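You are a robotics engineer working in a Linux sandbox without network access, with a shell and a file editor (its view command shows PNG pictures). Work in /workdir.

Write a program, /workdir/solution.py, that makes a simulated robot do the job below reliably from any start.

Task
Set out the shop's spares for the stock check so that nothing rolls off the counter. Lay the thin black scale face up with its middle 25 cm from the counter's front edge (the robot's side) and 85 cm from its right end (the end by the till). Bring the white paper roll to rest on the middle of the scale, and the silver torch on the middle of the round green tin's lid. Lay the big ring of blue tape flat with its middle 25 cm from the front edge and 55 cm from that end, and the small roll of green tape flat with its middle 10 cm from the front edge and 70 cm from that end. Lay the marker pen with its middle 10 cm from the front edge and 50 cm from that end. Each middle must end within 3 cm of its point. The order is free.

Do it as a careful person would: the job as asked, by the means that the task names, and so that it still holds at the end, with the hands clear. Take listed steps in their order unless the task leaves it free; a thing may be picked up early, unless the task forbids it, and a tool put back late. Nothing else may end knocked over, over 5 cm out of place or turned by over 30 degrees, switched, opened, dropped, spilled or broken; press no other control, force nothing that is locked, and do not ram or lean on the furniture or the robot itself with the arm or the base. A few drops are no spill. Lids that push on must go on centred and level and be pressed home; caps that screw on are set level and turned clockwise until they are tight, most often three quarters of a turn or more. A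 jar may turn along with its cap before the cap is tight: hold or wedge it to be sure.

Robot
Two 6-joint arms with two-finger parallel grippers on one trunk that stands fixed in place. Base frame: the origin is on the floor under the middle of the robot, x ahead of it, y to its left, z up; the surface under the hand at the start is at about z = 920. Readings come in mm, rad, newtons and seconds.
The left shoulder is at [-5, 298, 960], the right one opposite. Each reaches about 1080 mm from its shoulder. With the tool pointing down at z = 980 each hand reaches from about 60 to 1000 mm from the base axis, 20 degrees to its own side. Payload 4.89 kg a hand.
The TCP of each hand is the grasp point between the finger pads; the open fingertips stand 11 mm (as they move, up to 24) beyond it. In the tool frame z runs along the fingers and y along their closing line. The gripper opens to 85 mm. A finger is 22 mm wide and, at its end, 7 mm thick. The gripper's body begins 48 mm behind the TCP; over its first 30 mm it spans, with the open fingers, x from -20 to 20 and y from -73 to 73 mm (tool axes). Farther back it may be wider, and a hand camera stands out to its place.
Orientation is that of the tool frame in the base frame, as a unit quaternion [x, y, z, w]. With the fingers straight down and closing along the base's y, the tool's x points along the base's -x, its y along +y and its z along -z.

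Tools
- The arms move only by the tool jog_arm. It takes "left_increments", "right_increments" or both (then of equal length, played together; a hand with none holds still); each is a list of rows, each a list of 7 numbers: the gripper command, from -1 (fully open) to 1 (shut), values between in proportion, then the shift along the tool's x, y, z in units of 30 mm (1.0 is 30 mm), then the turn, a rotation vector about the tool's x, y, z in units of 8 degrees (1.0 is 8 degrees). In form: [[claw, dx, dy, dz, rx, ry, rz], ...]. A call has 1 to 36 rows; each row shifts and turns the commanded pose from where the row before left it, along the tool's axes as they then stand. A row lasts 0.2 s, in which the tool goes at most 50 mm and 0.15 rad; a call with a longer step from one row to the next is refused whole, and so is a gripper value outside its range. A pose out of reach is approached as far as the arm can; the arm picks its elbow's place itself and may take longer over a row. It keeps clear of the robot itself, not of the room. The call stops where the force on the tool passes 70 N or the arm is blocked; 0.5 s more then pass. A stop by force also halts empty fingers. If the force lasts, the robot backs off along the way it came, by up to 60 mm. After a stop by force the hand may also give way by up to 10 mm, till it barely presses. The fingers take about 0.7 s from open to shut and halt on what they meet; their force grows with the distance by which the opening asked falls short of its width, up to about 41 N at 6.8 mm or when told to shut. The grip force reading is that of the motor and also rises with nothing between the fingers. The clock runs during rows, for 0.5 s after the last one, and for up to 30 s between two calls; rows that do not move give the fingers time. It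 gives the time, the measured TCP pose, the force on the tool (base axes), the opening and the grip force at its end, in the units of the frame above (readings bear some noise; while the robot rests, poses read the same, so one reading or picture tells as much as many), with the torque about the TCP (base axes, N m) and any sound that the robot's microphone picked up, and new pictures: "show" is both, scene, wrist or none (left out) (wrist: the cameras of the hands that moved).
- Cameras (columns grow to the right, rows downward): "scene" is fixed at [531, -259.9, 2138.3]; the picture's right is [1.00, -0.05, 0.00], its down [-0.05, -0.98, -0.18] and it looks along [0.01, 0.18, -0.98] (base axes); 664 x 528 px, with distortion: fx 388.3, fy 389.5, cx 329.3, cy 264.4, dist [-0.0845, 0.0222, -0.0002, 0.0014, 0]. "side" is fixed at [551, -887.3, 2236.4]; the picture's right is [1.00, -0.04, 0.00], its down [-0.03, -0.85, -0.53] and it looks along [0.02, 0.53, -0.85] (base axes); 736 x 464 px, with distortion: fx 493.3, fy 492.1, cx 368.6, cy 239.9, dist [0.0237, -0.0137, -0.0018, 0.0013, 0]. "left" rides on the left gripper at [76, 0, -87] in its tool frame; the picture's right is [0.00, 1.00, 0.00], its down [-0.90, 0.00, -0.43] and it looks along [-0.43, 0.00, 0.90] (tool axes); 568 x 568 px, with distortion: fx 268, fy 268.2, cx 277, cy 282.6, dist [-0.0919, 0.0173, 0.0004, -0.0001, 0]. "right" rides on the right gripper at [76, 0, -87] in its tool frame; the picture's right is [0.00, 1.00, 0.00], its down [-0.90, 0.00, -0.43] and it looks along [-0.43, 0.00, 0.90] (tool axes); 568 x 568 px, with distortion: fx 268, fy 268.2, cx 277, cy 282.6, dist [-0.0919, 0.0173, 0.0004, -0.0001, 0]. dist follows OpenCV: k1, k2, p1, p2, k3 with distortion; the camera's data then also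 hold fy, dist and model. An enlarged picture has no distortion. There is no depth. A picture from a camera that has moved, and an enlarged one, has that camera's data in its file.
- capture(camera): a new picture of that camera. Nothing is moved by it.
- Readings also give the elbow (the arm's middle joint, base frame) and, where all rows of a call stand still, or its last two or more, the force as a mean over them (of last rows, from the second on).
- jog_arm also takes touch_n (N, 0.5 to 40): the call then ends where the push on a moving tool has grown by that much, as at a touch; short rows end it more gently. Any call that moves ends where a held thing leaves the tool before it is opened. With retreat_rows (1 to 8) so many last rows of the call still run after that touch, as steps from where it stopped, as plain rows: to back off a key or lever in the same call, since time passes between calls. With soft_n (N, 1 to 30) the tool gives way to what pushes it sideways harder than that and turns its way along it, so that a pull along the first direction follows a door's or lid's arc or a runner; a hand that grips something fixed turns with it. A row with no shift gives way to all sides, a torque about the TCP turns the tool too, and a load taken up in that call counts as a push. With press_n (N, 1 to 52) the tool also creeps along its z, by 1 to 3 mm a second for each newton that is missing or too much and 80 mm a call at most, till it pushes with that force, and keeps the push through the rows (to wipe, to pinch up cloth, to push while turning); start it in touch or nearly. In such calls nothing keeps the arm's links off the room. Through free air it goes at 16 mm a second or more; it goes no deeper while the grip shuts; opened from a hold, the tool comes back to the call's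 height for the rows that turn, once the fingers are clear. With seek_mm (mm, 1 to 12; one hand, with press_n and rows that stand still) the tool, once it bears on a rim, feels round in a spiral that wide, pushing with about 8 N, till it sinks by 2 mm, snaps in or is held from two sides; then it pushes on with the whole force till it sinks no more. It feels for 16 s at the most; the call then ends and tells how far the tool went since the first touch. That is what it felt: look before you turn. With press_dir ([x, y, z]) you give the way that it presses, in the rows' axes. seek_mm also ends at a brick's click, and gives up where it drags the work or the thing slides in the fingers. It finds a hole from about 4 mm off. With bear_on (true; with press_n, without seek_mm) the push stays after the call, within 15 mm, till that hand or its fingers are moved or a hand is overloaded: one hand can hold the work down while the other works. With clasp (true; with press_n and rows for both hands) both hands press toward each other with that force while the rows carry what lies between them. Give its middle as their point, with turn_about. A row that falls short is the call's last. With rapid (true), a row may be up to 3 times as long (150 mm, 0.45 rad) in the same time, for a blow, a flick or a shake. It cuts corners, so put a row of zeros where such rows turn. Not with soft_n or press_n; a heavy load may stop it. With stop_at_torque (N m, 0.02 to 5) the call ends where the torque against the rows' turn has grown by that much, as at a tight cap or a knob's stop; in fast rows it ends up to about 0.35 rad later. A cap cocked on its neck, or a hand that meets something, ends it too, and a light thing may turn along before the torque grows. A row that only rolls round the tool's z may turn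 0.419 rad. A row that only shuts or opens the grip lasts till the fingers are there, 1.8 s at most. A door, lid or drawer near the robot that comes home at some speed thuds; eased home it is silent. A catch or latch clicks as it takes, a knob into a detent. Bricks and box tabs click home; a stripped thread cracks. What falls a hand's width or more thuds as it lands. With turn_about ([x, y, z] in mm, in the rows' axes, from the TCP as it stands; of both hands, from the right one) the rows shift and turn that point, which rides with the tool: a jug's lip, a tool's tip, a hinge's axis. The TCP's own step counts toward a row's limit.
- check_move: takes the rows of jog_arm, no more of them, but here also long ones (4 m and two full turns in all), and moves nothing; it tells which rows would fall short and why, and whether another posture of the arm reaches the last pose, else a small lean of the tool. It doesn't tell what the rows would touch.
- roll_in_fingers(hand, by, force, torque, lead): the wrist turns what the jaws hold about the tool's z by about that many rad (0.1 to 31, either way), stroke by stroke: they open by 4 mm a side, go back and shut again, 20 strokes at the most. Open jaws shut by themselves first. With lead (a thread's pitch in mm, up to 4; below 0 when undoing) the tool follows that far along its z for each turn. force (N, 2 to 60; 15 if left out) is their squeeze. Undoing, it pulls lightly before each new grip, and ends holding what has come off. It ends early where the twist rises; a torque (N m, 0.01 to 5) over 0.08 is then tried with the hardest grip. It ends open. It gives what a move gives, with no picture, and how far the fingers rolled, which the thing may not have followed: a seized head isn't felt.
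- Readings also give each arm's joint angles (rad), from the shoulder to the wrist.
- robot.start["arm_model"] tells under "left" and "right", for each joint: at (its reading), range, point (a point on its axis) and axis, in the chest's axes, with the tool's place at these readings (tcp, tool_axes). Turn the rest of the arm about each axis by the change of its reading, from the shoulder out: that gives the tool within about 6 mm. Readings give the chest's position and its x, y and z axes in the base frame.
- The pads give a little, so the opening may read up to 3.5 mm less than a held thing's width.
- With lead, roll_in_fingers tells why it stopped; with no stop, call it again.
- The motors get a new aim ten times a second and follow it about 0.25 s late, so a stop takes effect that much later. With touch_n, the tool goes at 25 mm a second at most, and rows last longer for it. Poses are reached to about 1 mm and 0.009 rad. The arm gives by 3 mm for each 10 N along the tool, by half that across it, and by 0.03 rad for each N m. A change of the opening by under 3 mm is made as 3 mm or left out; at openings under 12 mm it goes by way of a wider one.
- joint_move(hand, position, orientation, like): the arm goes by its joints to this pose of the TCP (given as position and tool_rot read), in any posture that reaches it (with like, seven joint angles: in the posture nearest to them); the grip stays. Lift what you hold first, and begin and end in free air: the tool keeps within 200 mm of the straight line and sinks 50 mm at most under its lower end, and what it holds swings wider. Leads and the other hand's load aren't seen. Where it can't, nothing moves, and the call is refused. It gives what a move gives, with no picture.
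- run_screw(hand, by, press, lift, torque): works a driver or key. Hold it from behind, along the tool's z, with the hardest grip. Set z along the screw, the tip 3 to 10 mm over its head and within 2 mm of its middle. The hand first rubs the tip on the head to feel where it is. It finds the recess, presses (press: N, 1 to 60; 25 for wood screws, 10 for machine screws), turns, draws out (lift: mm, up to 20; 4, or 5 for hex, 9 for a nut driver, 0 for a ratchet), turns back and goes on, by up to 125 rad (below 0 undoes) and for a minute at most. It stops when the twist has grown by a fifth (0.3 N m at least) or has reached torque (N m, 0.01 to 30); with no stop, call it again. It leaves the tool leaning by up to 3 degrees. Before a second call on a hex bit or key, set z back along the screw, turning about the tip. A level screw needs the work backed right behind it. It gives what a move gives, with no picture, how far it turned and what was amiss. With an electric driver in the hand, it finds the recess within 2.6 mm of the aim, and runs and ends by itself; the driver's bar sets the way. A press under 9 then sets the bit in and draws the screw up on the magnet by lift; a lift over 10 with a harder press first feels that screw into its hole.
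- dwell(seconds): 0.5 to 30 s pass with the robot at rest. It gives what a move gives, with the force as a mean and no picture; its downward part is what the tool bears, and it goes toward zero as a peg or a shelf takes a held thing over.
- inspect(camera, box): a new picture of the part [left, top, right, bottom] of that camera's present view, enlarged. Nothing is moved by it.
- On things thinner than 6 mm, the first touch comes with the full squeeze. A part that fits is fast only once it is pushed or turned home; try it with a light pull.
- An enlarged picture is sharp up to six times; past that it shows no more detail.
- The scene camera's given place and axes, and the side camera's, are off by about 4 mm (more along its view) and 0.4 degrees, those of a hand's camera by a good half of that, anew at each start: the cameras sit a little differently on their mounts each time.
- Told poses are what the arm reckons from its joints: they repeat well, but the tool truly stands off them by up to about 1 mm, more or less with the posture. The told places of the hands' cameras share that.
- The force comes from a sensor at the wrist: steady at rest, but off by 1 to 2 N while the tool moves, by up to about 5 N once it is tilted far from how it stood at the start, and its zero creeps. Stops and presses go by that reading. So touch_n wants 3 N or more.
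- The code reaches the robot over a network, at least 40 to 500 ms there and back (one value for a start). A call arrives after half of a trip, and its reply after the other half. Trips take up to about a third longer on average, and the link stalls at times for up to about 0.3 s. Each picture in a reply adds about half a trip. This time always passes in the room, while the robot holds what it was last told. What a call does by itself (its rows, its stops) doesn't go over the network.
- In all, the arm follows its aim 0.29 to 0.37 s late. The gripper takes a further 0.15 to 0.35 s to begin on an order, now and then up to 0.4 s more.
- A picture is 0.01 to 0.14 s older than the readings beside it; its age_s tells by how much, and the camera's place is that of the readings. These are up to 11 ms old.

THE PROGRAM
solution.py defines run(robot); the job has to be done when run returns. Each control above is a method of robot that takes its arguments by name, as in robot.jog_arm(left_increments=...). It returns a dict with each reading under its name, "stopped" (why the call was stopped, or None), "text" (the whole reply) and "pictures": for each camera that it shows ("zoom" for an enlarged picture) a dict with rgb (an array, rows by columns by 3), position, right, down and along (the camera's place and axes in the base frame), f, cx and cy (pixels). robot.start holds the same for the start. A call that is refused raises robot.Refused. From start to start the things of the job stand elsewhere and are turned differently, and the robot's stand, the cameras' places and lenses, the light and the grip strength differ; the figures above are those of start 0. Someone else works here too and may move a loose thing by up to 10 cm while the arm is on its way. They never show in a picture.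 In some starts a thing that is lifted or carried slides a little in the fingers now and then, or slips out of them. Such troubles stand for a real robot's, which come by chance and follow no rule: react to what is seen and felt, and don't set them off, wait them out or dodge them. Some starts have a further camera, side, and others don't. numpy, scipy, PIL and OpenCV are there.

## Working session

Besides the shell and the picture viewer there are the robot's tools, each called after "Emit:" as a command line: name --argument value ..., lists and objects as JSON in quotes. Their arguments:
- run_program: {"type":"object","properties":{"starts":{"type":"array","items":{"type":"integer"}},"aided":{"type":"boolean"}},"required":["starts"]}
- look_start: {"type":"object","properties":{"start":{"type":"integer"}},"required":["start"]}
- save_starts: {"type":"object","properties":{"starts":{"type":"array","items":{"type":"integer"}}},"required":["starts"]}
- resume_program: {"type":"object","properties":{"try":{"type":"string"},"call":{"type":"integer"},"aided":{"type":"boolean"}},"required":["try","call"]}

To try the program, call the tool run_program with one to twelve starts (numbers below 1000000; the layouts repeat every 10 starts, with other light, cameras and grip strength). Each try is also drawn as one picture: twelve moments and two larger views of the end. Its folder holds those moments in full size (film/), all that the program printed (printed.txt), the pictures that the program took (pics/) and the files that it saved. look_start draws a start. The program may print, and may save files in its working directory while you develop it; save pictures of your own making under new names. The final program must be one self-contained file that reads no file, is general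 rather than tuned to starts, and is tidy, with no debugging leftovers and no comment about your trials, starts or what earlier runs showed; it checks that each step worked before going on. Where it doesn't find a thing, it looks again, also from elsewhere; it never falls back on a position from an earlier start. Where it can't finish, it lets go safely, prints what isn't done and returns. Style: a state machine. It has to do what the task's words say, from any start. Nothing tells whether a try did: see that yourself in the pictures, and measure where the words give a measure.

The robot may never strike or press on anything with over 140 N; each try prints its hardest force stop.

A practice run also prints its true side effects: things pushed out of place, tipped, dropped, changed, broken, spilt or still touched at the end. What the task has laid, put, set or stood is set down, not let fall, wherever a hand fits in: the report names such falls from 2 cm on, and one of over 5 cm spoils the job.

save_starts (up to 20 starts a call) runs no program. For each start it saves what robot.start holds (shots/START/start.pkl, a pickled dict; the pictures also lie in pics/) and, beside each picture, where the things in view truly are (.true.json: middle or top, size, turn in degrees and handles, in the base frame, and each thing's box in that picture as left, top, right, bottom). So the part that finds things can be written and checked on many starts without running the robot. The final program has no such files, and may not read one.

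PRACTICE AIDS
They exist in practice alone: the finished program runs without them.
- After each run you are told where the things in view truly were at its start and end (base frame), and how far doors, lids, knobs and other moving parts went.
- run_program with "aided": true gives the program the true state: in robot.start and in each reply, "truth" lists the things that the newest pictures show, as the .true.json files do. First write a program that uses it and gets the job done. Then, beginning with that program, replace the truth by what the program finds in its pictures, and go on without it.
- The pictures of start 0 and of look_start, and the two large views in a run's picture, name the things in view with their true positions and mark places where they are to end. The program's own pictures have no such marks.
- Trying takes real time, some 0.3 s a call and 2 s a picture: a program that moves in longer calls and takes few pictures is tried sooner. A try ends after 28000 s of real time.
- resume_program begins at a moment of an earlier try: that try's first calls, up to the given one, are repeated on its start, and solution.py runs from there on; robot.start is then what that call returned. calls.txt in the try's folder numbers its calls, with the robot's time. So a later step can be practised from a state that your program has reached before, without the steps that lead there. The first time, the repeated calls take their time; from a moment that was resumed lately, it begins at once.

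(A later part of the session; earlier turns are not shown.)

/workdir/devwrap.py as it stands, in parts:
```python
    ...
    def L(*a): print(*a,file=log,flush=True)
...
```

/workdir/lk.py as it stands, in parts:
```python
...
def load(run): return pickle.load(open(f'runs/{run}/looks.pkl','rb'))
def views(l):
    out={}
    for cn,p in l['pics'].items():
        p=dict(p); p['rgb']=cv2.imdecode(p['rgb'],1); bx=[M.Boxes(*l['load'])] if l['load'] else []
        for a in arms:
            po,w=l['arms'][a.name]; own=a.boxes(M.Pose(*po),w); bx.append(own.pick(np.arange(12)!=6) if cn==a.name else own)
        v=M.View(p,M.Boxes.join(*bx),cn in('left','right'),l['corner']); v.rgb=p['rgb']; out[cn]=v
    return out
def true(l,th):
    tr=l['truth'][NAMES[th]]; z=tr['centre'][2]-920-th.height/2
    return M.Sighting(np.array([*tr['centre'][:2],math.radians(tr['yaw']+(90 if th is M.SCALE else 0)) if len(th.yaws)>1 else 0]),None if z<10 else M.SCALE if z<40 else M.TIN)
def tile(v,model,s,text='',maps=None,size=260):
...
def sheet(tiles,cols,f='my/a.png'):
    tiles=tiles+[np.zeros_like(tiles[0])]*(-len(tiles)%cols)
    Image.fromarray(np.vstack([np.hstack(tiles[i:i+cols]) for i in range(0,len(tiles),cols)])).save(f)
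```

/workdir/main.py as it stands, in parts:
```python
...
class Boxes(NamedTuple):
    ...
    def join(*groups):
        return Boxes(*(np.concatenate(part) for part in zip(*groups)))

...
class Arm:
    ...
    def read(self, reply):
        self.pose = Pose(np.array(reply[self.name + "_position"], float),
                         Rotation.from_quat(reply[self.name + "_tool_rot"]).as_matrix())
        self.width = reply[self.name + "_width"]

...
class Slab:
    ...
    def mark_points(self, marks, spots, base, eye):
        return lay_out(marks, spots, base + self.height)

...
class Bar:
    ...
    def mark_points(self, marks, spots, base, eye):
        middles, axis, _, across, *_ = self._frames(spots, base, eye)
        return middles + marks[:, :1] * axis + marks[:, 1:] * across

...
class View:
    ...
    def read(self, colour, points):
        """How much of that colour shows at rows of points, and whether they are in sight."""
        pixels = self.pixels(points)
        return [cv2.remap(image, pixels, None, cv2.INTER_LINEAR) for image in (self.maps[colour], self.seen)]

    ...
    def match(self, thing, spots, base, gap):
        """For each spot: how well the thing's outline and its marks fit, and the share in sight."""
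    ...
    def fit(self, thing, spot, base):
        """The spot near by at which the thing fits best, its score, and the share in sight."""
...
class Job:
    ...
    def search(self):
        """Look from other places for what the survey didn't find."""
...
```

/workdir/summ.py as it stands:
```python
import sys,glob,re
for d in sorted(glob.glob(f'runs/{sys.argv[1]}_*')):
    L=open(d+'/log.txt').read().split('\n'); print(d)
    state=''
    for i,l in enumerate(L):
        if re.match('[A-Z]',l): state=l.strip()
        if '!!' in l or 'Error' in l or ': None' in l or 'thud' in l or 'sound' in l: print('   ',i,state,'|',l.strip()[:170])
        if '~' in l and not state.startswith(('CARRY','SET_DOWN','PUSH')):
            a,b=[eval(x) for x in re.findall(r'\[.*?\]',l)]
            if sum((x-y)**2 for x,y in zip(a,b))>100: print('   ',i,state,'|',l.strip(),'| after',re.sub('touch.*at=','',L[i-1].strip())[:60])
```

Emit:
run_program --starts '[40,41,42,43,44,45,46,47,48,49]' --aided true

```text
start 40: the program ran to its end; ended at 267 s after 152 calls; force stops 0; side effects: none; picture: runs/008_start40/film.png
truly, at the start (base frame, mm): kitchen scale middle [596.0, 65.0, 929.0], turned -90.0 degrees; packing counter top [840.0, 25.0, 920.0], turned -90.0 degrees; till roll middle [781.0, -73.0, 953.0], turned 145.0 degrees; torch middle [473.0, 270.0, 942.0], turned -90.0 degrees; tin of butter cookies middle [718.0, 376.0, 959.0], turned -41.0 degrees; masking tape middle [643.0, -385.0, 932.0], turned -121.0 degrees; insulating tape middle [525.0, -130.0, 929.0], turned 166.0 degrees; marker pen middle [681.0, -556.0, 929.0], turned -90.0 degrees; kitchen scale tare button middle [510.0, 10.0, 939.0], slid to -0.0 (shut 0.0, open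 2.0); stationery drawer middle [542.0, 35.0, 828.0], slid to 0.0 (shut 0.0, open 250.0); mug middle [830.0, -338.0, 967.0], turned -90.0 degrees; cleaning drawer middle [542.0, -420.0, 828.0], slid to 0.0 (shut 0.0, open 250.0)
truly, at the end (base frame, mm): kitchen scale middle [682.0, 106.0, 929.0], turned -90.0 degrees; packing counter top [840.0, 25.0, 920.0], turned -90.0 degrees; till roll middle [681.0, 106.0, 971.0], turned 145.0 degrees; torch middle [717.0, 379.0, 1020.0], turned -90.0 degrees; tin of butter cookies middle [718.0, 376.0, 959.0], turned -41.0 degrees; masking tape middle [682.0, -191.0, 932.0], turned -121.0 degrees; insulating tape middle [532.0, -41.0, 929.0], turned 165.0 degrees; marker pen middle [530.0, -242.0, 929.0], turned -90.0 degrees
truly, parts that move: kitchen scale tare button slides from 0 (shut) to 2 (open) mm: -0 at the start, -0 to -0 on the way, -0 at the end; stationery drawer slides from 0 (shut) to 250 (open) mm: 0 at the start, 0 to 0 on the way, 0 at the end; cleaning drawer slides from 0 (shut) to 250 (open) mm: 0 at the start, 0 to 0 on the way, 0 at the end; spares drawer slides from 0 (shut) to 250 (open) mm: 0 at the start, 0 to 0 on the way, 0 at the end; stapler arm turns from 0 (shut) to 9 (open) degrees: -0 at the start, -0 to -0 on the way, -0 at the end
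Done: all six things were seen on their points.
steps {'torch': 1, 'scale': 2, 'paper roll': 1, 'green tape': 1, 'blue tape': 1, 'marker pen': 1} t 265.8

start 41: the program ran to its end; ended at 387 s after 192 calls; force stops 0; side effects: cookie tin was pushed out of place; picture: runs/008_start41/film.png
truly, at the start (base frame, mm): kitchen scale middle [588.0, -46.0, 929.0], turned -90.0 degrees; packing counter top [840.0, -25.0, 920.0], turned -90.0 degrees; till roll middle [664.0, -234.0, 953.0], turned 106.0 degrees; torch middle [484.0, 173.0, 942.0], turned -90.0 degrees; tin of butter cookies middle [760.0, 607.0, 959.0], turned 101.0 degrees; masking tape middle [569.0, -444.0, 932.0], turned 6.0 degrees; insulating tape middle [546.0, -273.0, 929.0], turned -9.0 degrees; marker pen middle [507.0, -698.0, 929.0], turned -90.0 degrees; kitchen scale tare button middle [502.0, -101.0, 939.0], slid to -0.0 (shut 0.0, open 2.0); stationery drawer middle [542.0, -15.0, 828.0], slid to 0.0 (shut 0.0, open 250.0); cleaning drawer middle [542.0, -470.0, 828.0], slid to 0.0 (shut 0.0, open 250.0)
truly, at the end (base frame, mm): kitchen scale middle [681.0, 63.0, 929.0], turned -90.0 degrees; packing counter top [840.0, -25.0, 920.0], turned -90.0 degrees; till roll middle [678.0, 65.0, 971.0], turned 107.0 degrees; torch middle [839.0, 665.0, 1019.0], turned -99.0 degrees; tin of butter cookies middle [836.0, 664.0, 959.0], turned 119.0 degrees; masking tape middle [681.0, -239.0, 932.0], turned 5.0 degrees; insulating tape middle [532.0, -88.0, 929.0], turned -9.0 degrees; marker pen middle [530.0, -288.0, 929.0], turned -90.0 degrees
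truly, parts that move: kitchen scale tare button slides from 0 (shut) to 2 (open) mm: -0 at the start, -0 to -0 on the way, -0 at the end; stationery drawer slides from 0 (shut) to 250 (open) mm: 0 at the start, 0 to 0 on the way, 0 at the end; cleaning drawer slides from 0 (shut) to 250 (open) mm: 0 at the start, 0 to 0 on the way, 0 at the end; spares drawer slides from 0 (shut) to 250 (open) mm: 0 at the start, 0 to 0 on the way, 0 at the end; stapler arm turns from 0 (shut) to 9 (open) degrees: -0 at the start, -0 to -0 on the way, -0 at the end
CARRY: the tin is not where it was
CARRY: stopped in row 27 (left hand): the held thing left the tool; the commanded pose is now the measured one
Done: all six things were seen on their points.
steps {'torch': 3, 'scale': 2, 'paper roll': 1, 'green tape': 1, 'blue tape': 1, 'marker pen': 1} t 385.4

start 42: the program ran to its end; ended at 345 s after 168 calls; force stops 0; side effects: none; picture: runs/008_start42/film.png
truly, at the start (base frame, mm): kitchen scale middle [589.0, 198.0, 929.0], turned -90.0 degrees; packing counter top [890.0, -25.0, 920.0], turned -90.0 degrees; till roll middle [712.0, -154.0, 953.0], turned -91.0 degrees; torch middle [528.0, 493.0, 942.0], turned -90.0 degrees; tin of butter cookies middle [781.0, 580.0, 959.0], turned -97.0 degrees; masking tape middle [682.0, -490.0, 932.0], turned 131.0 degrees; insulating tape middle [587.0, -252.0, 929.0], turned -167.0 degrees; marker pen middle [715.0, -662.0, 929.0], turned -90.0 degrees; kitchen scale tare button middle [503.0, 143.0, 939.0], slid to -0.0 (shut 0.0, open 2.0); cleaning drawer middle [592.0, -470.0, 828.0], slid to 0.0 (shut 0.0, open 250.0)
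truly, at the end (base frame, mm): kitchen scale middle [728.0, 60.0, 929.0], turned -92.0 degrees; packing counter top [890.0, -25.0, 920.0], turned -90.0 degrees; till roll middle [728.0, 59.0, 971.0], turned -91.0 degrees; torch middle [782.0, 583.0, 1020.0], turned -91.0 degrees; tin of butter cookies middle [781.0, 580.0, 959.0], turned -97.0 degrees; masking tape middle [732.0, -239.0, 932.0], turned 134.0 degrees; insulating tape middle [580.0, -90.0, 929.0], turned -167.0 degrees; marker pen middle [582.0, -288.0, 929.0], turned -90.0 degrees
truly, parts that move: kitchen scale tare button slides from 0 (shut) to 2 (open) mm: -0 at the start, -0 to -0 on the way, -0 at the end; cleaning drawer slides from 0 (shut) to 250 (open) mm: 0 at the start, 0 to 0 on the way, 0 at the end; spares drawer slides from 0 (shut) to 250 (open) mm: 0 at the start, 0 to 0 on the way, 0 at the end; stationery drawer slides from 0 (shut) to 250 (open) mm: 0 at the start, 0 to 0 on the way, 0 at the end; stapler arm turns from 0 (shut) to 9 (open) degrees: -0 at the start, -0 to -0 on the way, -0 at the end
Done: all six things were seen on their points.
steps {'torch': 1, 'scale': 3, 'paper roll': 1, 'green tape': 1, 'blue tape': 1, 'marker pen': 1} t 343.6

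start 43: the program ran to its end; ended at 331 s after 166 calls; force stops 0; side effects: none; picture: runs/008_start43/film.png
truly, at the start (base frame, mm): kitchen scale middle [704.0, 193.0, 929.0], turned -90.0 degrees; packing counter top [890.0, -25.0, 920.0], turned -90.0 degrees; till roll middle [838.0, -181.0, 953.0], turned 108.0 degrees; torch middle [543.0, 171.0, 942.0], turned -90.0 degrees; tin of butter cookies middle [751.0, 620.0, 959.0], turned 89.0 degrees; masking tape middle [693.0, -304.0, 932.0], turned 32.0 degrees; insulating tape middle [570.0, -199.0, 929.0], turned 85.0 degrees; marker pen middle [515.0, -462.0, 929.0], turned -90.0 degrees; kitchen scale tare button middle [618.0, 138.0, 939.0], slid to -0.0 (shut 0.0, open 2.0); cleaning drawer middle [592.0, -470.0, 828.0], slid to 0.0 (shut 0.0, open 250.0); stationery drawer middle [592.0, -15.0, 828.0], slid to 0.0 (shut 0.0, open 250.0)
truly, at the end (base frame, mm): kitchen scale middle [728.0, 60.0, 929.0], turned -91.0 degrees; packing counter top [890.0, -25.0, 920.0], turned -90.0 degrees; till roll middle [728.0, 61.0, 971.0], turned 109.0 degrees; torch middle [751.0, 624.0, 1020.0], turned -90.0 degrees; tin of butter cookies middle [751.0, 620.0, 959.0], turned 89.0 degrees; masking tape middle [730.0, -241.0, 932.0], turned 32.0 degrees; insulating tape middle [580.0, -89.0, 929.0], turned 77.0 degrees; marker pen middle [579.0, -291.0, 929.0], turned -90.0 degrees
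truly, parts that move: kitchen scale tare button slides from 0 (shut) to 2 (open) mm: -0 at the start, -0 to -0 on the way, -0 at the end; cleaning drawer slides from 0 (shut) to 250 (open) mm: 0 at the start, 0 to 0 on the way, 0 at the end; stationery drawer slides from 0 (shut) to 250 (open) mm: 0 at the start, 0 to 0 on the way, 0 at the end; spares drawer slides from 0 (shut) to 250 (open) mm: 0 at the start, 0 to 0 on the way, 0 at the end; stapler arm turns from 0 (shut) to 9 (open) degrees: -0 at the start, -0 to -0 on the way, -0 at the end
GRASP: the fingers shut to 0 mm, which is not the green tape
Done: all six things were seen on their points.
steps {'torch': 1, 'scale': 2, 'paper roll': 1, 'green tape': 2, 'blue tape': 1, 'marker pen': 1} t 330.3

start 44: the program ran to its end; ended at 284 s after 152 calls; force stops 0; side effects: none; picture: runs/008_start44/film.png
truly, at the start (base frame, mm): kitchen scale middle [806.0, 46.0, 929.0], turned -90.0 degrees; packing counter top [890.0, -75.0, 920.0], turned -90.0 degrees; till roll middle [756.0, -261.0, 953.0], turned 134.0 degrees; torch middle [606.0, 345.0, 942.0], turned -90.0 degrees; tin of butter cookies middle [776.0, 386.0, 959.0], turned 63.0 degrees; masking tape middle [696.0, -430.0, 932.0], turned -95.0 degrees; insulating tape middle [573.0, -293.0, 929.0], turned -70.0 degrees; marker pen middle [781.0, -579.0, 929.0], turned -90.0 degrees; cleaning drawer middle [592.0, -520.0, 828.0], slid to 0.0 (shut 0.0, open 250.0); mug middle [880.0, -438.0, 967.0], turned -90.0 degrees
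truly, at the end (base frame, mm): kitchen scale middle [734.0, 15.0, 929.0], turned -91.0 degrees; packing counter top [890.0, -75.0, 920.0], turned -90.0 degrees; till roll middle [739.0, 18.0, 971.0], turned 134.0 degrees; torch middle [778.0, 389.0, 1020.0], turned -120.0 degrees; tin of butter cookies middle [776.0, 386.0, 959.0], turned 63.0 degrees; masking tape middle [731.0, -286.0, 932.0], turned -102.0 degrees; insulating tape middle [585.0, -135.0, 929.0], turned -72.0 degrees; marker pen middle [579.0, -340.0, 929.0], turned -90.0 degrees
truly, parts that move: cleaning drawer slides from 0 (shut) to 250 (open) mm: 0 at the start, 0 to 0 on the way, 0 at the end; spares drawer slides from 0 (shut) to 250 (open) mm: 0 at the start, 0 to 0 on the way, 0 at the end; kitchen scale tare button slides from 0 (shut) to 2 (open) mm: -0 at the start, -0 to -0 on the way, -0 at the end; stationery drawer slides from 0 (shut) to 250 (open) mm: 0 at the start, 0 to 0 on the way, 0 at the end; stapler arm turns from 0 (shut) to 9 (open) degrees: -0 at the start, -0 to -0 on the way, -0 at the end
Done: all six things were seen on their points.
steps {'torch': 1, 'scale': 2, 'paper roll': 1, 'green tape': 1, 'blue tape': 1, 'marker pen': 1} t 282.3

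start 45: the program ran to its end; ended at 309 s after 152 calls; force stops 0; side effects: none; picture: runs/008_start45/film.png
truly, at the start (base frame, mm): kitchen scale middle [630.0, 52.0, 929.0], turned -90.0 degrees; packing counter top [890.0, 25.0, 920.0], turned -90.0 degrees; till roll middle [833.0, -115.0, 953.0], turned -92.0 degrees; torch middle [670.0, 416.0, 942.0], turned -90.0 degrees; tin of butter cookies middle [851.0, 546.0, 959.0], turned 70.0 degrees; masking tape middle [688.0, -444.0, 932.0], turned -125.0 degrees; insulating tape middle [574.0, -193.0, 929.0], turned -162.0 degrees; marker pen middle [577.0, -412.0, 929.0], turned -90.0 degrees; kitchen scale tare button middle [544.0, -3.0, 939.0], slid to -0.0 (shut 0.0, open 2.0); stationery drawer middle [592.0, 35.0, 828.0], slid to 0.0 (shut 0.0, open 250.0)
truly, at the end (base frame, mm): kitchen scale middle [731.0, 110.0, 929.0], turned -90.0 degrees; packing counter top [890.0, 25.0, 920.0], turned -90.0 degrees; till roll middle [731.0, 110.0, 971.0], turned -92.0 degrees; torch middle [853.0, 550.0, 1020.0], turned -90.0 degrees; tin of butter cookies middle [851.0, 546.0, 959.0], turned 70.0 degrees; masking tape middle [732.0, -190.0, 932.0], turned -122.0 degrees; insulating tape middle [580.0, -40.0, 929.0], turned -163.0 degrees; marker pen middle [581.0, -238.0, 929.0], turned -90.0 degrees
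truly, parts that move: kitchen scale tare button slides from 0 (shut) to 2 (open) mm: -0 at the start, -0 to -0 on the way, -0 at the end; stationery drawer slides from 0 (shut) to 250 (open) mm: 0 at the start, 0 to 0 on the way, 0 at the end; cleaning drawer slides from 0 (shut) to 250 (open) mm: 0 at the start, 0 to 0 on the way, 0 at the end; spares drawer slides from 0 (shut) to 250 (open) mm: 0 at the start, 0 to 0 on the way, 0 at the end; stapler arm turns from 0 (shut) to 9 (open) degrees: -0 at the start, -0 to -0 on the way, -0 at the end
Done: all six things were seen on their points.
steps {'torch': 1, 'scale': 2, 'paper roll': 1, 'green tape': 1, 'blue tape': 1, 'marker pen': 1} t 307.0

start 46: the program ran to its end; ended at 316 s after 153 calls; force stops 0; side effects: none; picture: runs/008_start46/film.png
truly, at the start (base frame, mm): kitchen scale middle [643.0, -235.0, 929.0], turned -90.0 degrees; packing counter top [890.0, -75.0, 920.0], turned -90.0 degrees; till roll middle [830.0, -241.0, 953.0], turned -8.0 degrees; torch middle [548.0, 249.0, 942.0], turned -90.0 degrees; tin of butter cookies middle [762.0, 310.0, 959.0], turned 162.0 degrees; masking tape middle [671.0, -546.0, 932.0], turned 92.0 degrees; insulating tape middle [549.0, -375.0, 929.0], turned -13.0 degrees; marker pen middle [773.0, -488.0, 929.0], turned -90.0 degrees; kitchen scale tare button middle [557.0, -290.0, 939.0], slid to -0.0 (shut 0.0, open 2.0); cleaning drawer middle [592.0, -520.0, 828.0], slid to 0.0 (shut 0.0, open 250.0); mug middle [880.0, -438.0, 967.0], turned -90.0 degrees; flask cup middle [950.0, -630.0, 1152.0], turned -70.0 degrees; vacuum flask middle [950.0, -630.0, 1046.0], turned -70.0 degrees
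truly, at the end (base frame, mm): kitchen scale middle [729.0, 15.0, 929.0], turned -89.0 degrees; packing counter top [890.0, -75.0, 920.0], turned -90.0 degrees; till roll middle [731.0, 18.0, 971.0], turned 22.0 degrees; torch middle [762.0, 311.0, 1020.0], turned -90.0 degrees; tin of butter cookies middle [762.0, 310.0, 959.0], turned 162.0 degrees; masking tape middle [730.0, -286.0, 932.0], turned 91.0 degrees; insulating tape middle [582.0, -137.0, 929.0], turned -13.0 degrees; marker pen middle [580.0, -339.0, 929.0], turned -90.0 degrees
truly, parts that move: kitchen scale tare button slides from 0 (shut) to 2 (open) mm: -0 at the start, -0 to -0 on the way, -0 at the end; cleaning drawer slides from 0 (shut) to 250 (open) mm: 0 at the start, 0 to 0 on the way, 0 at the end; spares drawer slides from 0 (shut) to 250 (open) mm: 0 at the start, 0 to 0 on the way, 0 at the end; stationery drawer slides from 0 (shut) to 250 (open) mm: 0 at the start, 0 to 0 on the way, 0 at the end; stapler arm turns from 0 (shut) to 9 (open) degrees: -0 at the start, -0 to -0 on the way, -0 at the end
Done: all six things were seen on their points.
steps {'torch': 1, 'scale': 2, 'paper roll': 1, 'green tape': 1, 'blue tape': 1, 'marker pen': 1} t 314.5

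start 47: the program ran to its end; ended at 296 s after 161 calls; force stops 0; side effects: none; picture: runs/008_start47/film.png
truly, at the start (base frame, mm): kitchen scale middle [682.0, -54.0, 929.0], turned -90.0 degrees; packing counter top [890.0, -25.0, 920.0], turned -90.0 degrees; till roll middle [877.0, -144.0, 953.0], turned -18.0 degrees; torch middle [647.0, 361.0, 942.0], turned -90.0 degrees; tin of butter cookies middle [824.0, 436.0, 959.0], turned -176.0 degrees; masking tape middle [689.0, -362.0, 932.0], turned 174.0 degrees; insulating tape middle [570.0, -212.0, 929.0], turned -19.0 degrees; marker pen middle [576.0, -452.0, 929.0], turned -90.0 degrees; kitchen scale tare button middle [596.0, -109.0, 939.0], slid to -0.0 (shut 0.0, open 2.0)
truly, at the end (base frame, mm): kitchen scale middle [731.0, 64.0, 929.0], turned -90.0 degrees; packing counter top [890.0, -25.0, 920.0], turned -90.0 degrees; till roll middle [731.0, 66.0, 971.0], turned 28.0 degrees; torch middle [824.0, 439.0, 1020.0], turned -97.0 degrees; tin of butter cookies middle [824.0, 436.0, 959.0], turned -176.0 degrees; masking tape middle [730.0, -235.0, 932.0], turned 175.0 degrees; insulating tape middle [580.0, -85.0, 929.0], turned -21.0 degrees; marker pen middle [579.0, -285.0, 929.0], turned -91.0 degrees
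truly, parts that move: kitchen scale tare button slides from 0 (shut) to 2 (open) mm: -0 at the start, -0 to -0 on the way, -0 at the end; cleaning drawer slides from 0 (shut) to 250 (open) mm: 0 at the start, 0 to 0 on the way, 0 at the end; spares drawer slides from 0 (shut) to 250 (open) mm: 0 at the start, 0 to 0 on the way, 0 at the end; stationery drawer slides from 0 (shut) to 250 (open) mm: 0 at the start, 0 to 0 on the way, 0 at the end; stapler arm turns from 0 (shut) to 9 (open) degrees: -0 at the start, -0 to -0 on the way, -0 at the end
APPROACH: the torch has shifted by 79 mm
Done: all six things were seen on their points.
steps {'torch': 2, 'scale': 2, 'paper roll': 1, 'green tape': 1, 'blue tape': 1, 'marker pen': 1} t 295.2

start 48: the program ran to its end; ended at 274 s after 153 calls; force stops 0; side effects: none; picture: runs/008_start48/film.png
truly, at the start (base frame, mm): kitchen scale middle [552.0, -131.0, 929.0], turned -90.0 degrees; packing counter top [840.0, -25.0, 920.0], turned -90.0 degrees; till roll middle [750.0, -203.0, 953.0], turned 93.0 degrees; torch middle [559.0, 307.0, 942.0], turned -90.0 degrees; tin of butter cookies middle [773.0, 315.0, 959.0], turned 92.0 degrees; masking tape middle [664.0, -423.0, 932.0], turned 161.0 degrees; insulating tape middle [547.0, -297.0, 929.0], turned -8.0 degrees; marker pen middle [590.0, -664.0, 929.0], turned -90.0 degrees; kitchen scale tare button middle [466.0, -186.0, 939.0], slid to -0.0 (shut 0.0, open 2.0); mug middle [830.0, -388.0, 967.0], turned -90.0 degrees; cleaning drawer middle [542.0, -470.0, 828.0], slid to 0.0 (shut 0.0, open 250.0); stationery drawer middle [542.0, -15.0, 828.0], slid to 0.0 (shut 0.0, open 250.0); flask cup middle [900.0, -580.0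, 1152.0], turned -70.0 degrees; vacuum flask middle [900.0, -580.0, 1046.0], turned -70.0 degrees
truly, at the end (base frame, mm): kitchen scale middle [682.0, 62.0, 929.0], turned -90.0 degrees; packing counter top [840.0, -25.0, 920.0], turned -90.0 degrees; till roll middle [686.0, 62.0, 971.0], turned 93.0 degrees; torch middle [775.0, 320.0, 1020.0], turned -90.0 degrees; tin of butter cookies middle [773.0, 315.0, 959.0], turned 92.0 degrees; masking tape middle [680.0, -240.0, 932.0], turned 165.0 degrees; insulating tape middle [531.0, -89.0, 929.0], turned -10.0 degrees; marker pen middle [528.0, -292.0, 929.0], turned -91.0 degrees
truly, parts that move: kitchen scale tare button slides from 0 (shut) to 2 (open) mm: -0 at the start, -0 to -0 on the way, -0 at the end; cleaning drawer slides from 0 (shut) to 250 (open) mm: 0 at the start, 0 to 0 on the way, 0 at the end; stationery drawer slides from 0 (shut) to 250 (open) mm: 0 at the start, 0 to 0 on the way, 0 at the end; spares drawer slides from 0 (shut) to 250 (open) mm: 0 at the start, 0 to 0 on the way, 0 at the end; stapler arm turns from 0 (shut) to 9 (open) degrees: -0 at the start, -0 to -0 on the way, -0 at the end
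Done: all six things were seen on their points.
steps {'torch': 1, 'scale': 2, 'paper roll': 1, 'green tape': 1, 'blue tape': 1, 'marker pen': 1} t 273.0

start 49: the program ran to its end; ended at 295 s after 152 calls; force stops 0; side effects: none; picture: runs/008_start49/film.png
truly, at the start (base frame, mm): kitchen scale middle [762.0, -66.0, 929.0], turned -90.0 degrees; packing counter top [940.0, -25.0, 920.0], turned -90.0 degrees; till roll middle [936.0, -212.0, 953.0], turned -142.0 degrees; torch middle [580.0, 504.0, 942.0], turned -90.0 degrees; tin of butter cookies middle [877.0, 565.0, 959.0], turned -4.0 degrees; masking tape middle [733.0, -548.0, 932.0], turned 117.0 degrees; insulating tape middle [655.0, -303.0, 929.0], turned 87.0 degrees; marker pen middle [569.0, -676.0, 929.0], turned -90.0 degrees; kitchen scale tare button middle [676.0, -121.0, 939.0], slid to -0.0 (shut 0.0, open 2.0); cleaning drawer middle [642.0, -470.0, 828.0], slid to 0.0 (shut 0.0, open 250.0)
truly, at the end (base frame, mm): kitchen scale middle [774.0, 60.0, 929.0], turned -90.0 degrees; packing counter top [940.0, -25.0, 920.0], turned -90.0 degrees; till roll middle [775.0, 60.0, 971.0], turned -142.0 degrees; torch middle [878.0, 567.0, 1020.0], turned -90.0 degrees; tin of butter cookies middle [877.0, 565.0, 959.0], turned -4.0 degrees; masking tape middle [779.0, -238.0, 932.0], turned 116.0 degrees; insulating tape middle [628.0, -89.0, 929.0], turned 87.0 degrees; marker pen middle [629.0, -291.0, 929.0], turned -90.0 degrees
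truly, parts that move: kitchen scale tare button slides from 0 (shut) to 2 (open) mm: -0 at the start, -0 to -0 on the way, -0 at the end; cleaning drawer slides from 0 (shut) to 250 (open) mm: 0 at the start, 0 to 0 on the way, 0 at the end; spares drawer slides from 0 (shut) to 250 (open) mm: 0 at the start, 0 to 0 on the way, 0 at the end; stationery drawer slides from 0 (shut) to 250 (open) mm: 0 at the start, 0 to 0 on the way, 0 at the end
Done: all six things were seen on their points.
steps {'torch': 1, 'scale': 2, 'paper roll': 1, 'green tape': 1, 'blue tape': 1, 'marker pen': 1} t 294.1
```

```bash
cd /workdir; python summ.py 008 | cut -c1-220; sed -n 17,110p runs/008_start41/log.txt | cut -c1-200 | grep -v "score 1\.\|tape:\|roll:\|pen:\|scale:"
```

```text
runs/008_start40
runs/008_start41
    44 CARRY torch | !! Setback('the tin is not where it was')
    49 CARRY torch | !! Setback('stopped in row 27 (left hand): the held thing left the tool; the commanded pose is now the measured one')
runs/008_start42
runs/008_start43
    184 GRASP green tape | ~ insulating tape [570.0, -199.0, 929.0] -> [643.0, -177.0, 929.0] yaw 78.0 tilt 0 | after #95 t=202.2 right rows=4 [570.7, -200.8, 972.3] w=84.8 F=[0.
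    189 GRASP green tape | !! Setback('the fingers shut to 0 mm, which is not the green tape')
runs/008_start44
runs/008_start45
runs/008_start46
runs/008_start47
    25 APPROACH torch | ~ torch [647.0, 361.0, 942.0] -> [609.0, 432.0, 942.0] yaw -97.0 tilt 0 | after #14 t=35.8 left rows=6 [646.1, 359.1, 1017.2] w=56.4 F=[0.2,
    28 APPROACH torch | !! Setback('the torch has shifted by 79 mm')
runs/008_start48
runs/008_start49
      torch: [479.95, 168.73, 4.72] on None score 0.81 close False err [-4.0, -4.3] 4.8s
CHOOSE 
  step torch left [757.93 608.72   4.72] None lean 0.00
APPROACH torch
    #12 t=30.5 left rows=3 touch=None at=[529.6, 361.3, 1380.0] w=56.3 F=[0.2, 0.5, 1.0] 
    #13 t=34.5 left rows=16 touch=None at=[480.4, 167.3, 1113.3] w=56.3 F=[0.2, -0.3, -0.3] 
    #14 look 3 ['left']
    #15 t=36.9 left rows=6 touch=None at=[480.3, 169.7, 1016.5] w=56.3 F=[0.0, -0.1, 0.2] 
    #16 look 4 ['left']
GRASP torch
    #17 t=38.7 left rows=3 touch=None at=[479.3, 170.5, 1000.0] w=56.3 F=[0.1, -0.3, -0.1] 
    #18 t=41.9 left rows=12 touch=4.0 at=[479.4, 170.4, 946.6] w=56.3 F=[-0.3, -0.2, 0.2] 
    #19 look 5 ['left']
    #20 t=44.1 left rows=3 touch=None at=[479.4, 170.4, 947.0] w=29.7 F=[-1.3, 0.3, 2.8] 
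        ~ torch [484.0, 173.0, 942.0] -> [480.0, 173.0, 942.0] yaw -90.0 tilt 0
CARRY torch
    #21 t=52.3 left rows=36 touch=None at=[725.6, 592.5, 1040.0] w=28.3 F=[-2.8, -2.5, 1.8] 
        ~ torch [480.0, 173.0, 942.0] -> [726.0, 587.0, 1019.0] yaw -90.0 tilt 1
        ~ tin of butter cookies [760.0, 607.0, 959.0] -> [785.0, 628.0, 959.0] yaw 106.0 tilt 0
    #22 t=54.1 left rows=5 touch=None at=[758.0, 608.6, 1039.1] w=28.3 F=[-2.0, -2.1, 0.5] 
        ~ torch [726.0, 587.0, 1019.0] -> [759.0, 603.0, 1018.0] yaw -90.0 tilt 1
        ~ tin of butter cookies [785.0, 628.0, 959.0] -> [812.0, 648.0, 959.0] yaw 110.0 tilt 0
    #23 look 6 ['left']
      tin: [757.93, 608.72, 0.0] on None score 0.77 close False err [-54.1, -39.3] 0.0s
  !! Setback('the tin is not where it was')
RECOVER torch
CARRY torch
    #24 t=73.7 left rows=36 touch=10.0 at=[489.5, 324.1, 978.8] w=0.0 F=[0.0, -0.1, 0.2] stopped in row 27 (left hand): the held thing left the tool; the commanded pose is now the meas
        ~ torch [759.0, 603.0, 1018.0] -> [493.0, 339.0, 942.0] yaw -90.0 tilt 0
  !! Setback('stopped in row 27 (left hand): the held thing left the tool; the commanded pose is now the measured one')
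RECOVER torch
    #25 t=76.3 left rows=9 touch=None at=[489.3, 324.8, 1119.7] w=0.0 F=[0.0, -0.2, -0.7] 
SURVEY 
    #26 t=80.3 left rows=16 touch=None at=[530.4, 360.4, 1379.8] w=0.0 F=[-0.1, 0.7, 0.2] 
    #29 look 7 ['scene', 'left', 'right']
      tin: [809.91, 651.27, 0.0] on None score 0.77 close False err [-2.1, 2.3] 0.1s
      torch: [488.23, 337.94, 4.72] on None score 0.84 close False err [-4.8, -1.1] 3.7s
CHOOSE 
  step torch left [809.91 651.27   4.72] None lean 0.00
APPROACH torch
    #30 t=89.3 left rows=3 touch=None at=[530.3, 360.4, 1379.8] w=56.0 F=[0.2, 0.7, 0.5] 
    #31 t=93.3 left rows=16 touch=None at=[489.2, 337.6, 1112.5] w=56.0 F=[-0.6, -0.4, 0.1] 
    #32 look 8 ['left']
    #33 t=95.6 left rows=6 touch=None at=[488.9, 336.3, 1016.0] w=56.0 F=[0.0, -0.3, 0.1] 
    #34 look 9 ['left']
GRASP torch
    #35 t=97.4 left rows=3 touch=None at=[489.6, 336.8, 1000.9] w=56.0 F=[-0.5, -0.1, 0.8] 
    #36 t=100.6 left rows=12 touch=4.0 at=[489.0, 337.3, 945.6] w=56.0 F=[-0.2, -0.4, 0.3] 
    #37 look 10 ['left']
    #38 t=103.0 left rows=3 touch=None at=[489.0, 337.4, 945.9] w=29.7 F=[-0.6, -0.2, 2.2] 
        ~ torch [493.0, 339.0, 942.0] -> [490.0, 340.0, 942.0] yaw -90.0 tilt 0
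CARRY torch
    #39 t=110.3 left rows=31 touch=None at=[811.3, 649.5, 1040.4] w=28.0 F=[-0.2, -0.3, 0.4] 
        ~ torch [490.0, 340.0, 942.0] -> [814.0, 628.0, 1019.0] yaw -92.0 tilt 37
        ~ tin of butter cookies [812.0, 649.0, 959.0] -> [836.0, 664.0, 959.0] yaw 119.0 tilt 0
    #40 look 11 ['left']
      tin: [809.91, 651.27, 0.0] on None score 0.77 close False err [-26.1, -12.7] 0.0s
SET_DOWN torch
    #41 t=111.8 left rows=2 touch=None at=[809.7, 650.7, 1040.4] w=28.0 F=[1.1, -0.9, 3.4] 
        ~ torch [814.0, 628.0, 1019.0] -> [812.0, 630.0, 1019.0] yaw -92.0 tilt 36
    #42 t=112.9 left rows=20 touch=3.0 at=[809.6, 650.8, 1040.4] w=28.0 F=[-0.4, -0.9, 0.2] stopped in row 2 (left hand): the force on the tool changed by as much as was asked; the comman
    #43 t=114.5 left rows=3 touch=None at=[809.7, 650.7, 1040.4] w=33.6 F=[-0.6, -0.1, 0.5] 
    #44 t=116.4 left rows=3 touch=None at=[809.7, 650.8, 1040.4] w=56.3 F=[-0.4, -0.2, 0.7] 
    #45 t=118.5 left rows=7 touch=None at=[809.6, 650.4, 1110.1] w=56.3 F=[0.0, -0.2, -0.1] 
    #46 t=120.5 left rows=6 touch=None at=[809.9, 652.0, 1190.9] w=56.3 F=[0.1, 0.3, 0.1] 
    #47 look 12 ['left']
      tin: [834.6, 662.54, 0.0] on None score 0.84 close True err [-1.4, -1.5] 0.0s
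      torch: [816.6, 638.01, 4.58] on tin score 0.80 close True err [4.6, 8.0] 0.5s
SURVEY 
    #48 t=125.5 left rows=16 touch=None at=[528.7, 361.6, 1379.4] w=56.3 F=[0.5, 0.9, 0.8] 
    #51 look 13 ['scene', 'left', 'right']
      tin: [834.6, 662.54, 0.0] on None score 0.84 close True err [-1.4, -1.5] 0.1s
      torch: [816.6, 638.01, 4.58] on tin score 0.80 close True err [4.6, 8.0] 4.4s
CHOOSE 
  step torch left [834.6  662.54   4.58] None lean 0.00
APPROACH torch
    #52 t=133.9 left rows=3 touch=None at=[528.8, 361.7, 1379.3] w=56.3 F=[0.6, 0.7, 0.5] 
```

View /workdir/runs/008_start41/film.png

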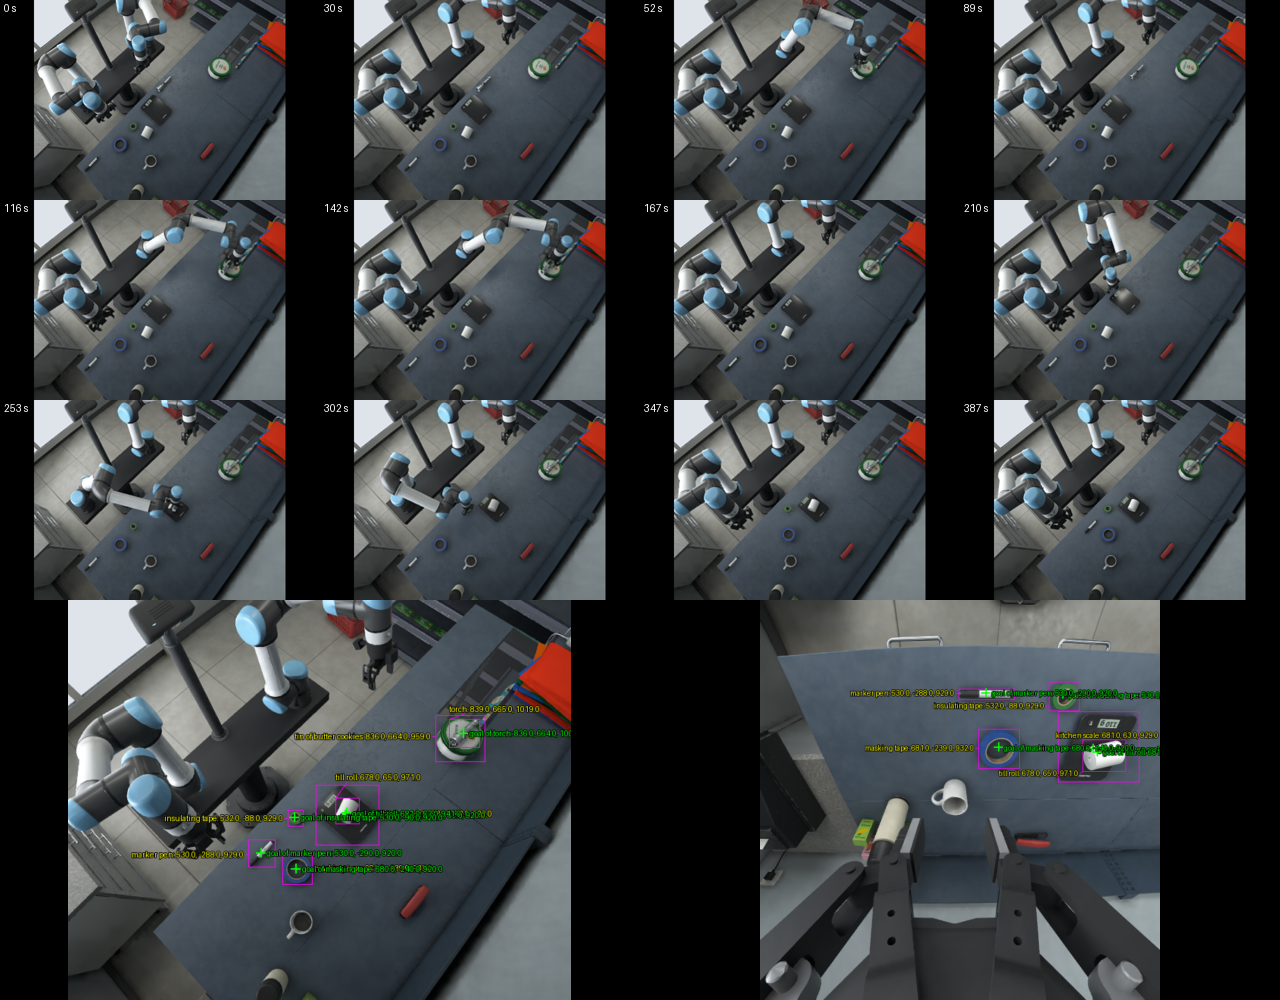

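```bash
cd /workdir; cat > slide.py <<'E'
import sys,glob,re,numpy as np
N={'torch':'torch','paper roll':'till roll','green tape':'insulating tape','blue tape':'masking tape','marker pen':'marker pen'}
Z={'torch':942,'paper roll':953,'green tape':929,'blue tape':932,'marker pen':929}
for d in sorted(glob.glob(f'runs/{sys.argv[1]}')):
    try: L=open(d+'/log.txt').read().split('\n')
    except: continue
    out=[]; state=th=None; z0=None; cur={}
    for i,l in enumerate(L):
        if re.match('[A-Z]',l): state,_,th=l.strip().partition(' ')
        m=re.search(r't=([\d.]+) .*at=(\[.*?\]) w=([-\d.]+)',l)
        if m:
            at=eval(m[2]); w=float(m[3]); t=float(m[1]); tilt=None
            for k in L[i+1:i+4]:
                if not k.strip().startswith('~'): break
                n=k.strip()[2:].split(' [')[0]; cur[n]=(eval(re.findall(r'\[.*?\]',k)[1]),k.split('tilt')[1].strip())
            if state=='GRASP' and th in N: z0=at[2]-cur.get(N[th],([0,0,Z[th]],))[0][2]; t0=t; w0=w
            if state=='CARRY' and N[th] in cur:
                c,tl=cur[N[th]]; dz=at[2]-c[2]-z0
                if abs(dz)>2.5 or 'left the' in l or (abs(float(tl))>4 and th!='paper roll'): out.append(f"{th}: dz {dz:.0f} tilt {tl} w {w0}->{w} dt {t-t0:.1f} z {at[2]:.0f}{' OUT' if 'left the' in l else ''}")
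    print(d[5:],'; '.join(out))
E
python slide.py '00[5-8]_*'
```

```text
006_start20 
006_start24 torch: dz 88 tilt 0 w 29.6->0.0 dt 1.5 z 1037 OUT; blue tape: dz 16 tilt 0 w 18.0->17.7 dt 3.0 z 963
006_start29 
007_start30 
007_start31 
007_start32 
007_start33 
007_start34 torch: dz -4 tilt 1 w 29.7->29.7 dt 6.2 z 1024
007_start35 
007_start36 green tape: dz 22 tilt 0 w 60.3->0.0 dt 2.6 z 963 OUT; blue tape: dz 31 tilt 0 w 19.5->0.0 dt 2.3 z 978 OUT
007_start37 
007_start38 
007_start39 
008_start40 
008_start41 torch: dz 16 tilt 1 w 29.7->28.3 dt 8.2 z 1040; torch: dz 16 tilt 1 w 29.7->28.3 dt 10.0 z 1039; torch: dz 32 tilt 0 w 29.7->0.0 dt 29.6 z 979 OUT; torch: dz 18 tilt 37 w 29.7->28.0 dt 7.3 z 1040; torch: dz 0 tilt 36 w 29.7->29.7 dt 2.0 z 1040
008_start42 
008_start43 
008_start44 
008_start45 
008_start46 
008_start47 
008_start48 
008_start49 
```

```bash
cd /workdir; cat > t16.py <<'E'
from lk import *
import glob,os,sys
T=[]
for d in sorted(glob.glob('runs/00[78]_*')):
    for i,l in enumerate(load(d[5:])):
        if l['state']=='GRASP' and l['thing']=='marker pen':
            th=M.MARKER; s=true(l,th)
            for cn,v in views(l).items():
                sp,sc,se=v.fit(th,s.spot,s.base)
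                mk=[float(((a:=v.read(c,th.mark_points(p,sp[None],s.base,v.eye)))[0]*a[1]).sum()/(a[1].sum()+1e-6)) for c,p in th.marks]
                print(d[5:],i,'%.2f %.2f'%(sc,se),np.round(mk,2))
                if sc<0.5 or len(T)==0: T.append(tile(v,th,s._replace(spot=sp),'%.2f'%sc,maps=['white'],size=200))
sheet(T[:9],3)
E
python t16.py
```

```text
007_start30 67 0.90 0.84 [1.   0.95]
007_start31 59 0.69 0.81 [1.   0.71]
007_start32 58 0.95 0.82 [1. 1.]
007_start33 63 0.08 0.81 [1. 0.]
007_start34 34 0.94 0.82 [1. 1.]
007_start35 66 0.14 0.83 [1.   0.07]
007_start36 73 0.92 0.83 [0.98 1.  ]
007_start37 64 0.08 0.82 [0.99 0.  ]
007_start38 59 0.83 0.81 [1.   0.86]
007_start39 67 0.36 0.82 [1.   0.32]
008_start40 37 0.95 0.80 [1. 1.]
008_start41 48 0.51 0.81 [1.   0.49]
008_start42 42 0.95 0.80 [1. 1.]
008_start43 41 0.16 0.81 [1.   0.09]
008_start44 37 0.95 0.82 [1. 1.]
008_start45 37 0.54 0.82 [1.   0.55]
008_start46 37 0.95 0.77 [1. 1.]
008_start47 40 0.08 0.81 [1. 0.]
008_start48 37 0.73 0.81 [1.   0.74]
008_start49 37 0.41 0.81 [1.   0.38]
```

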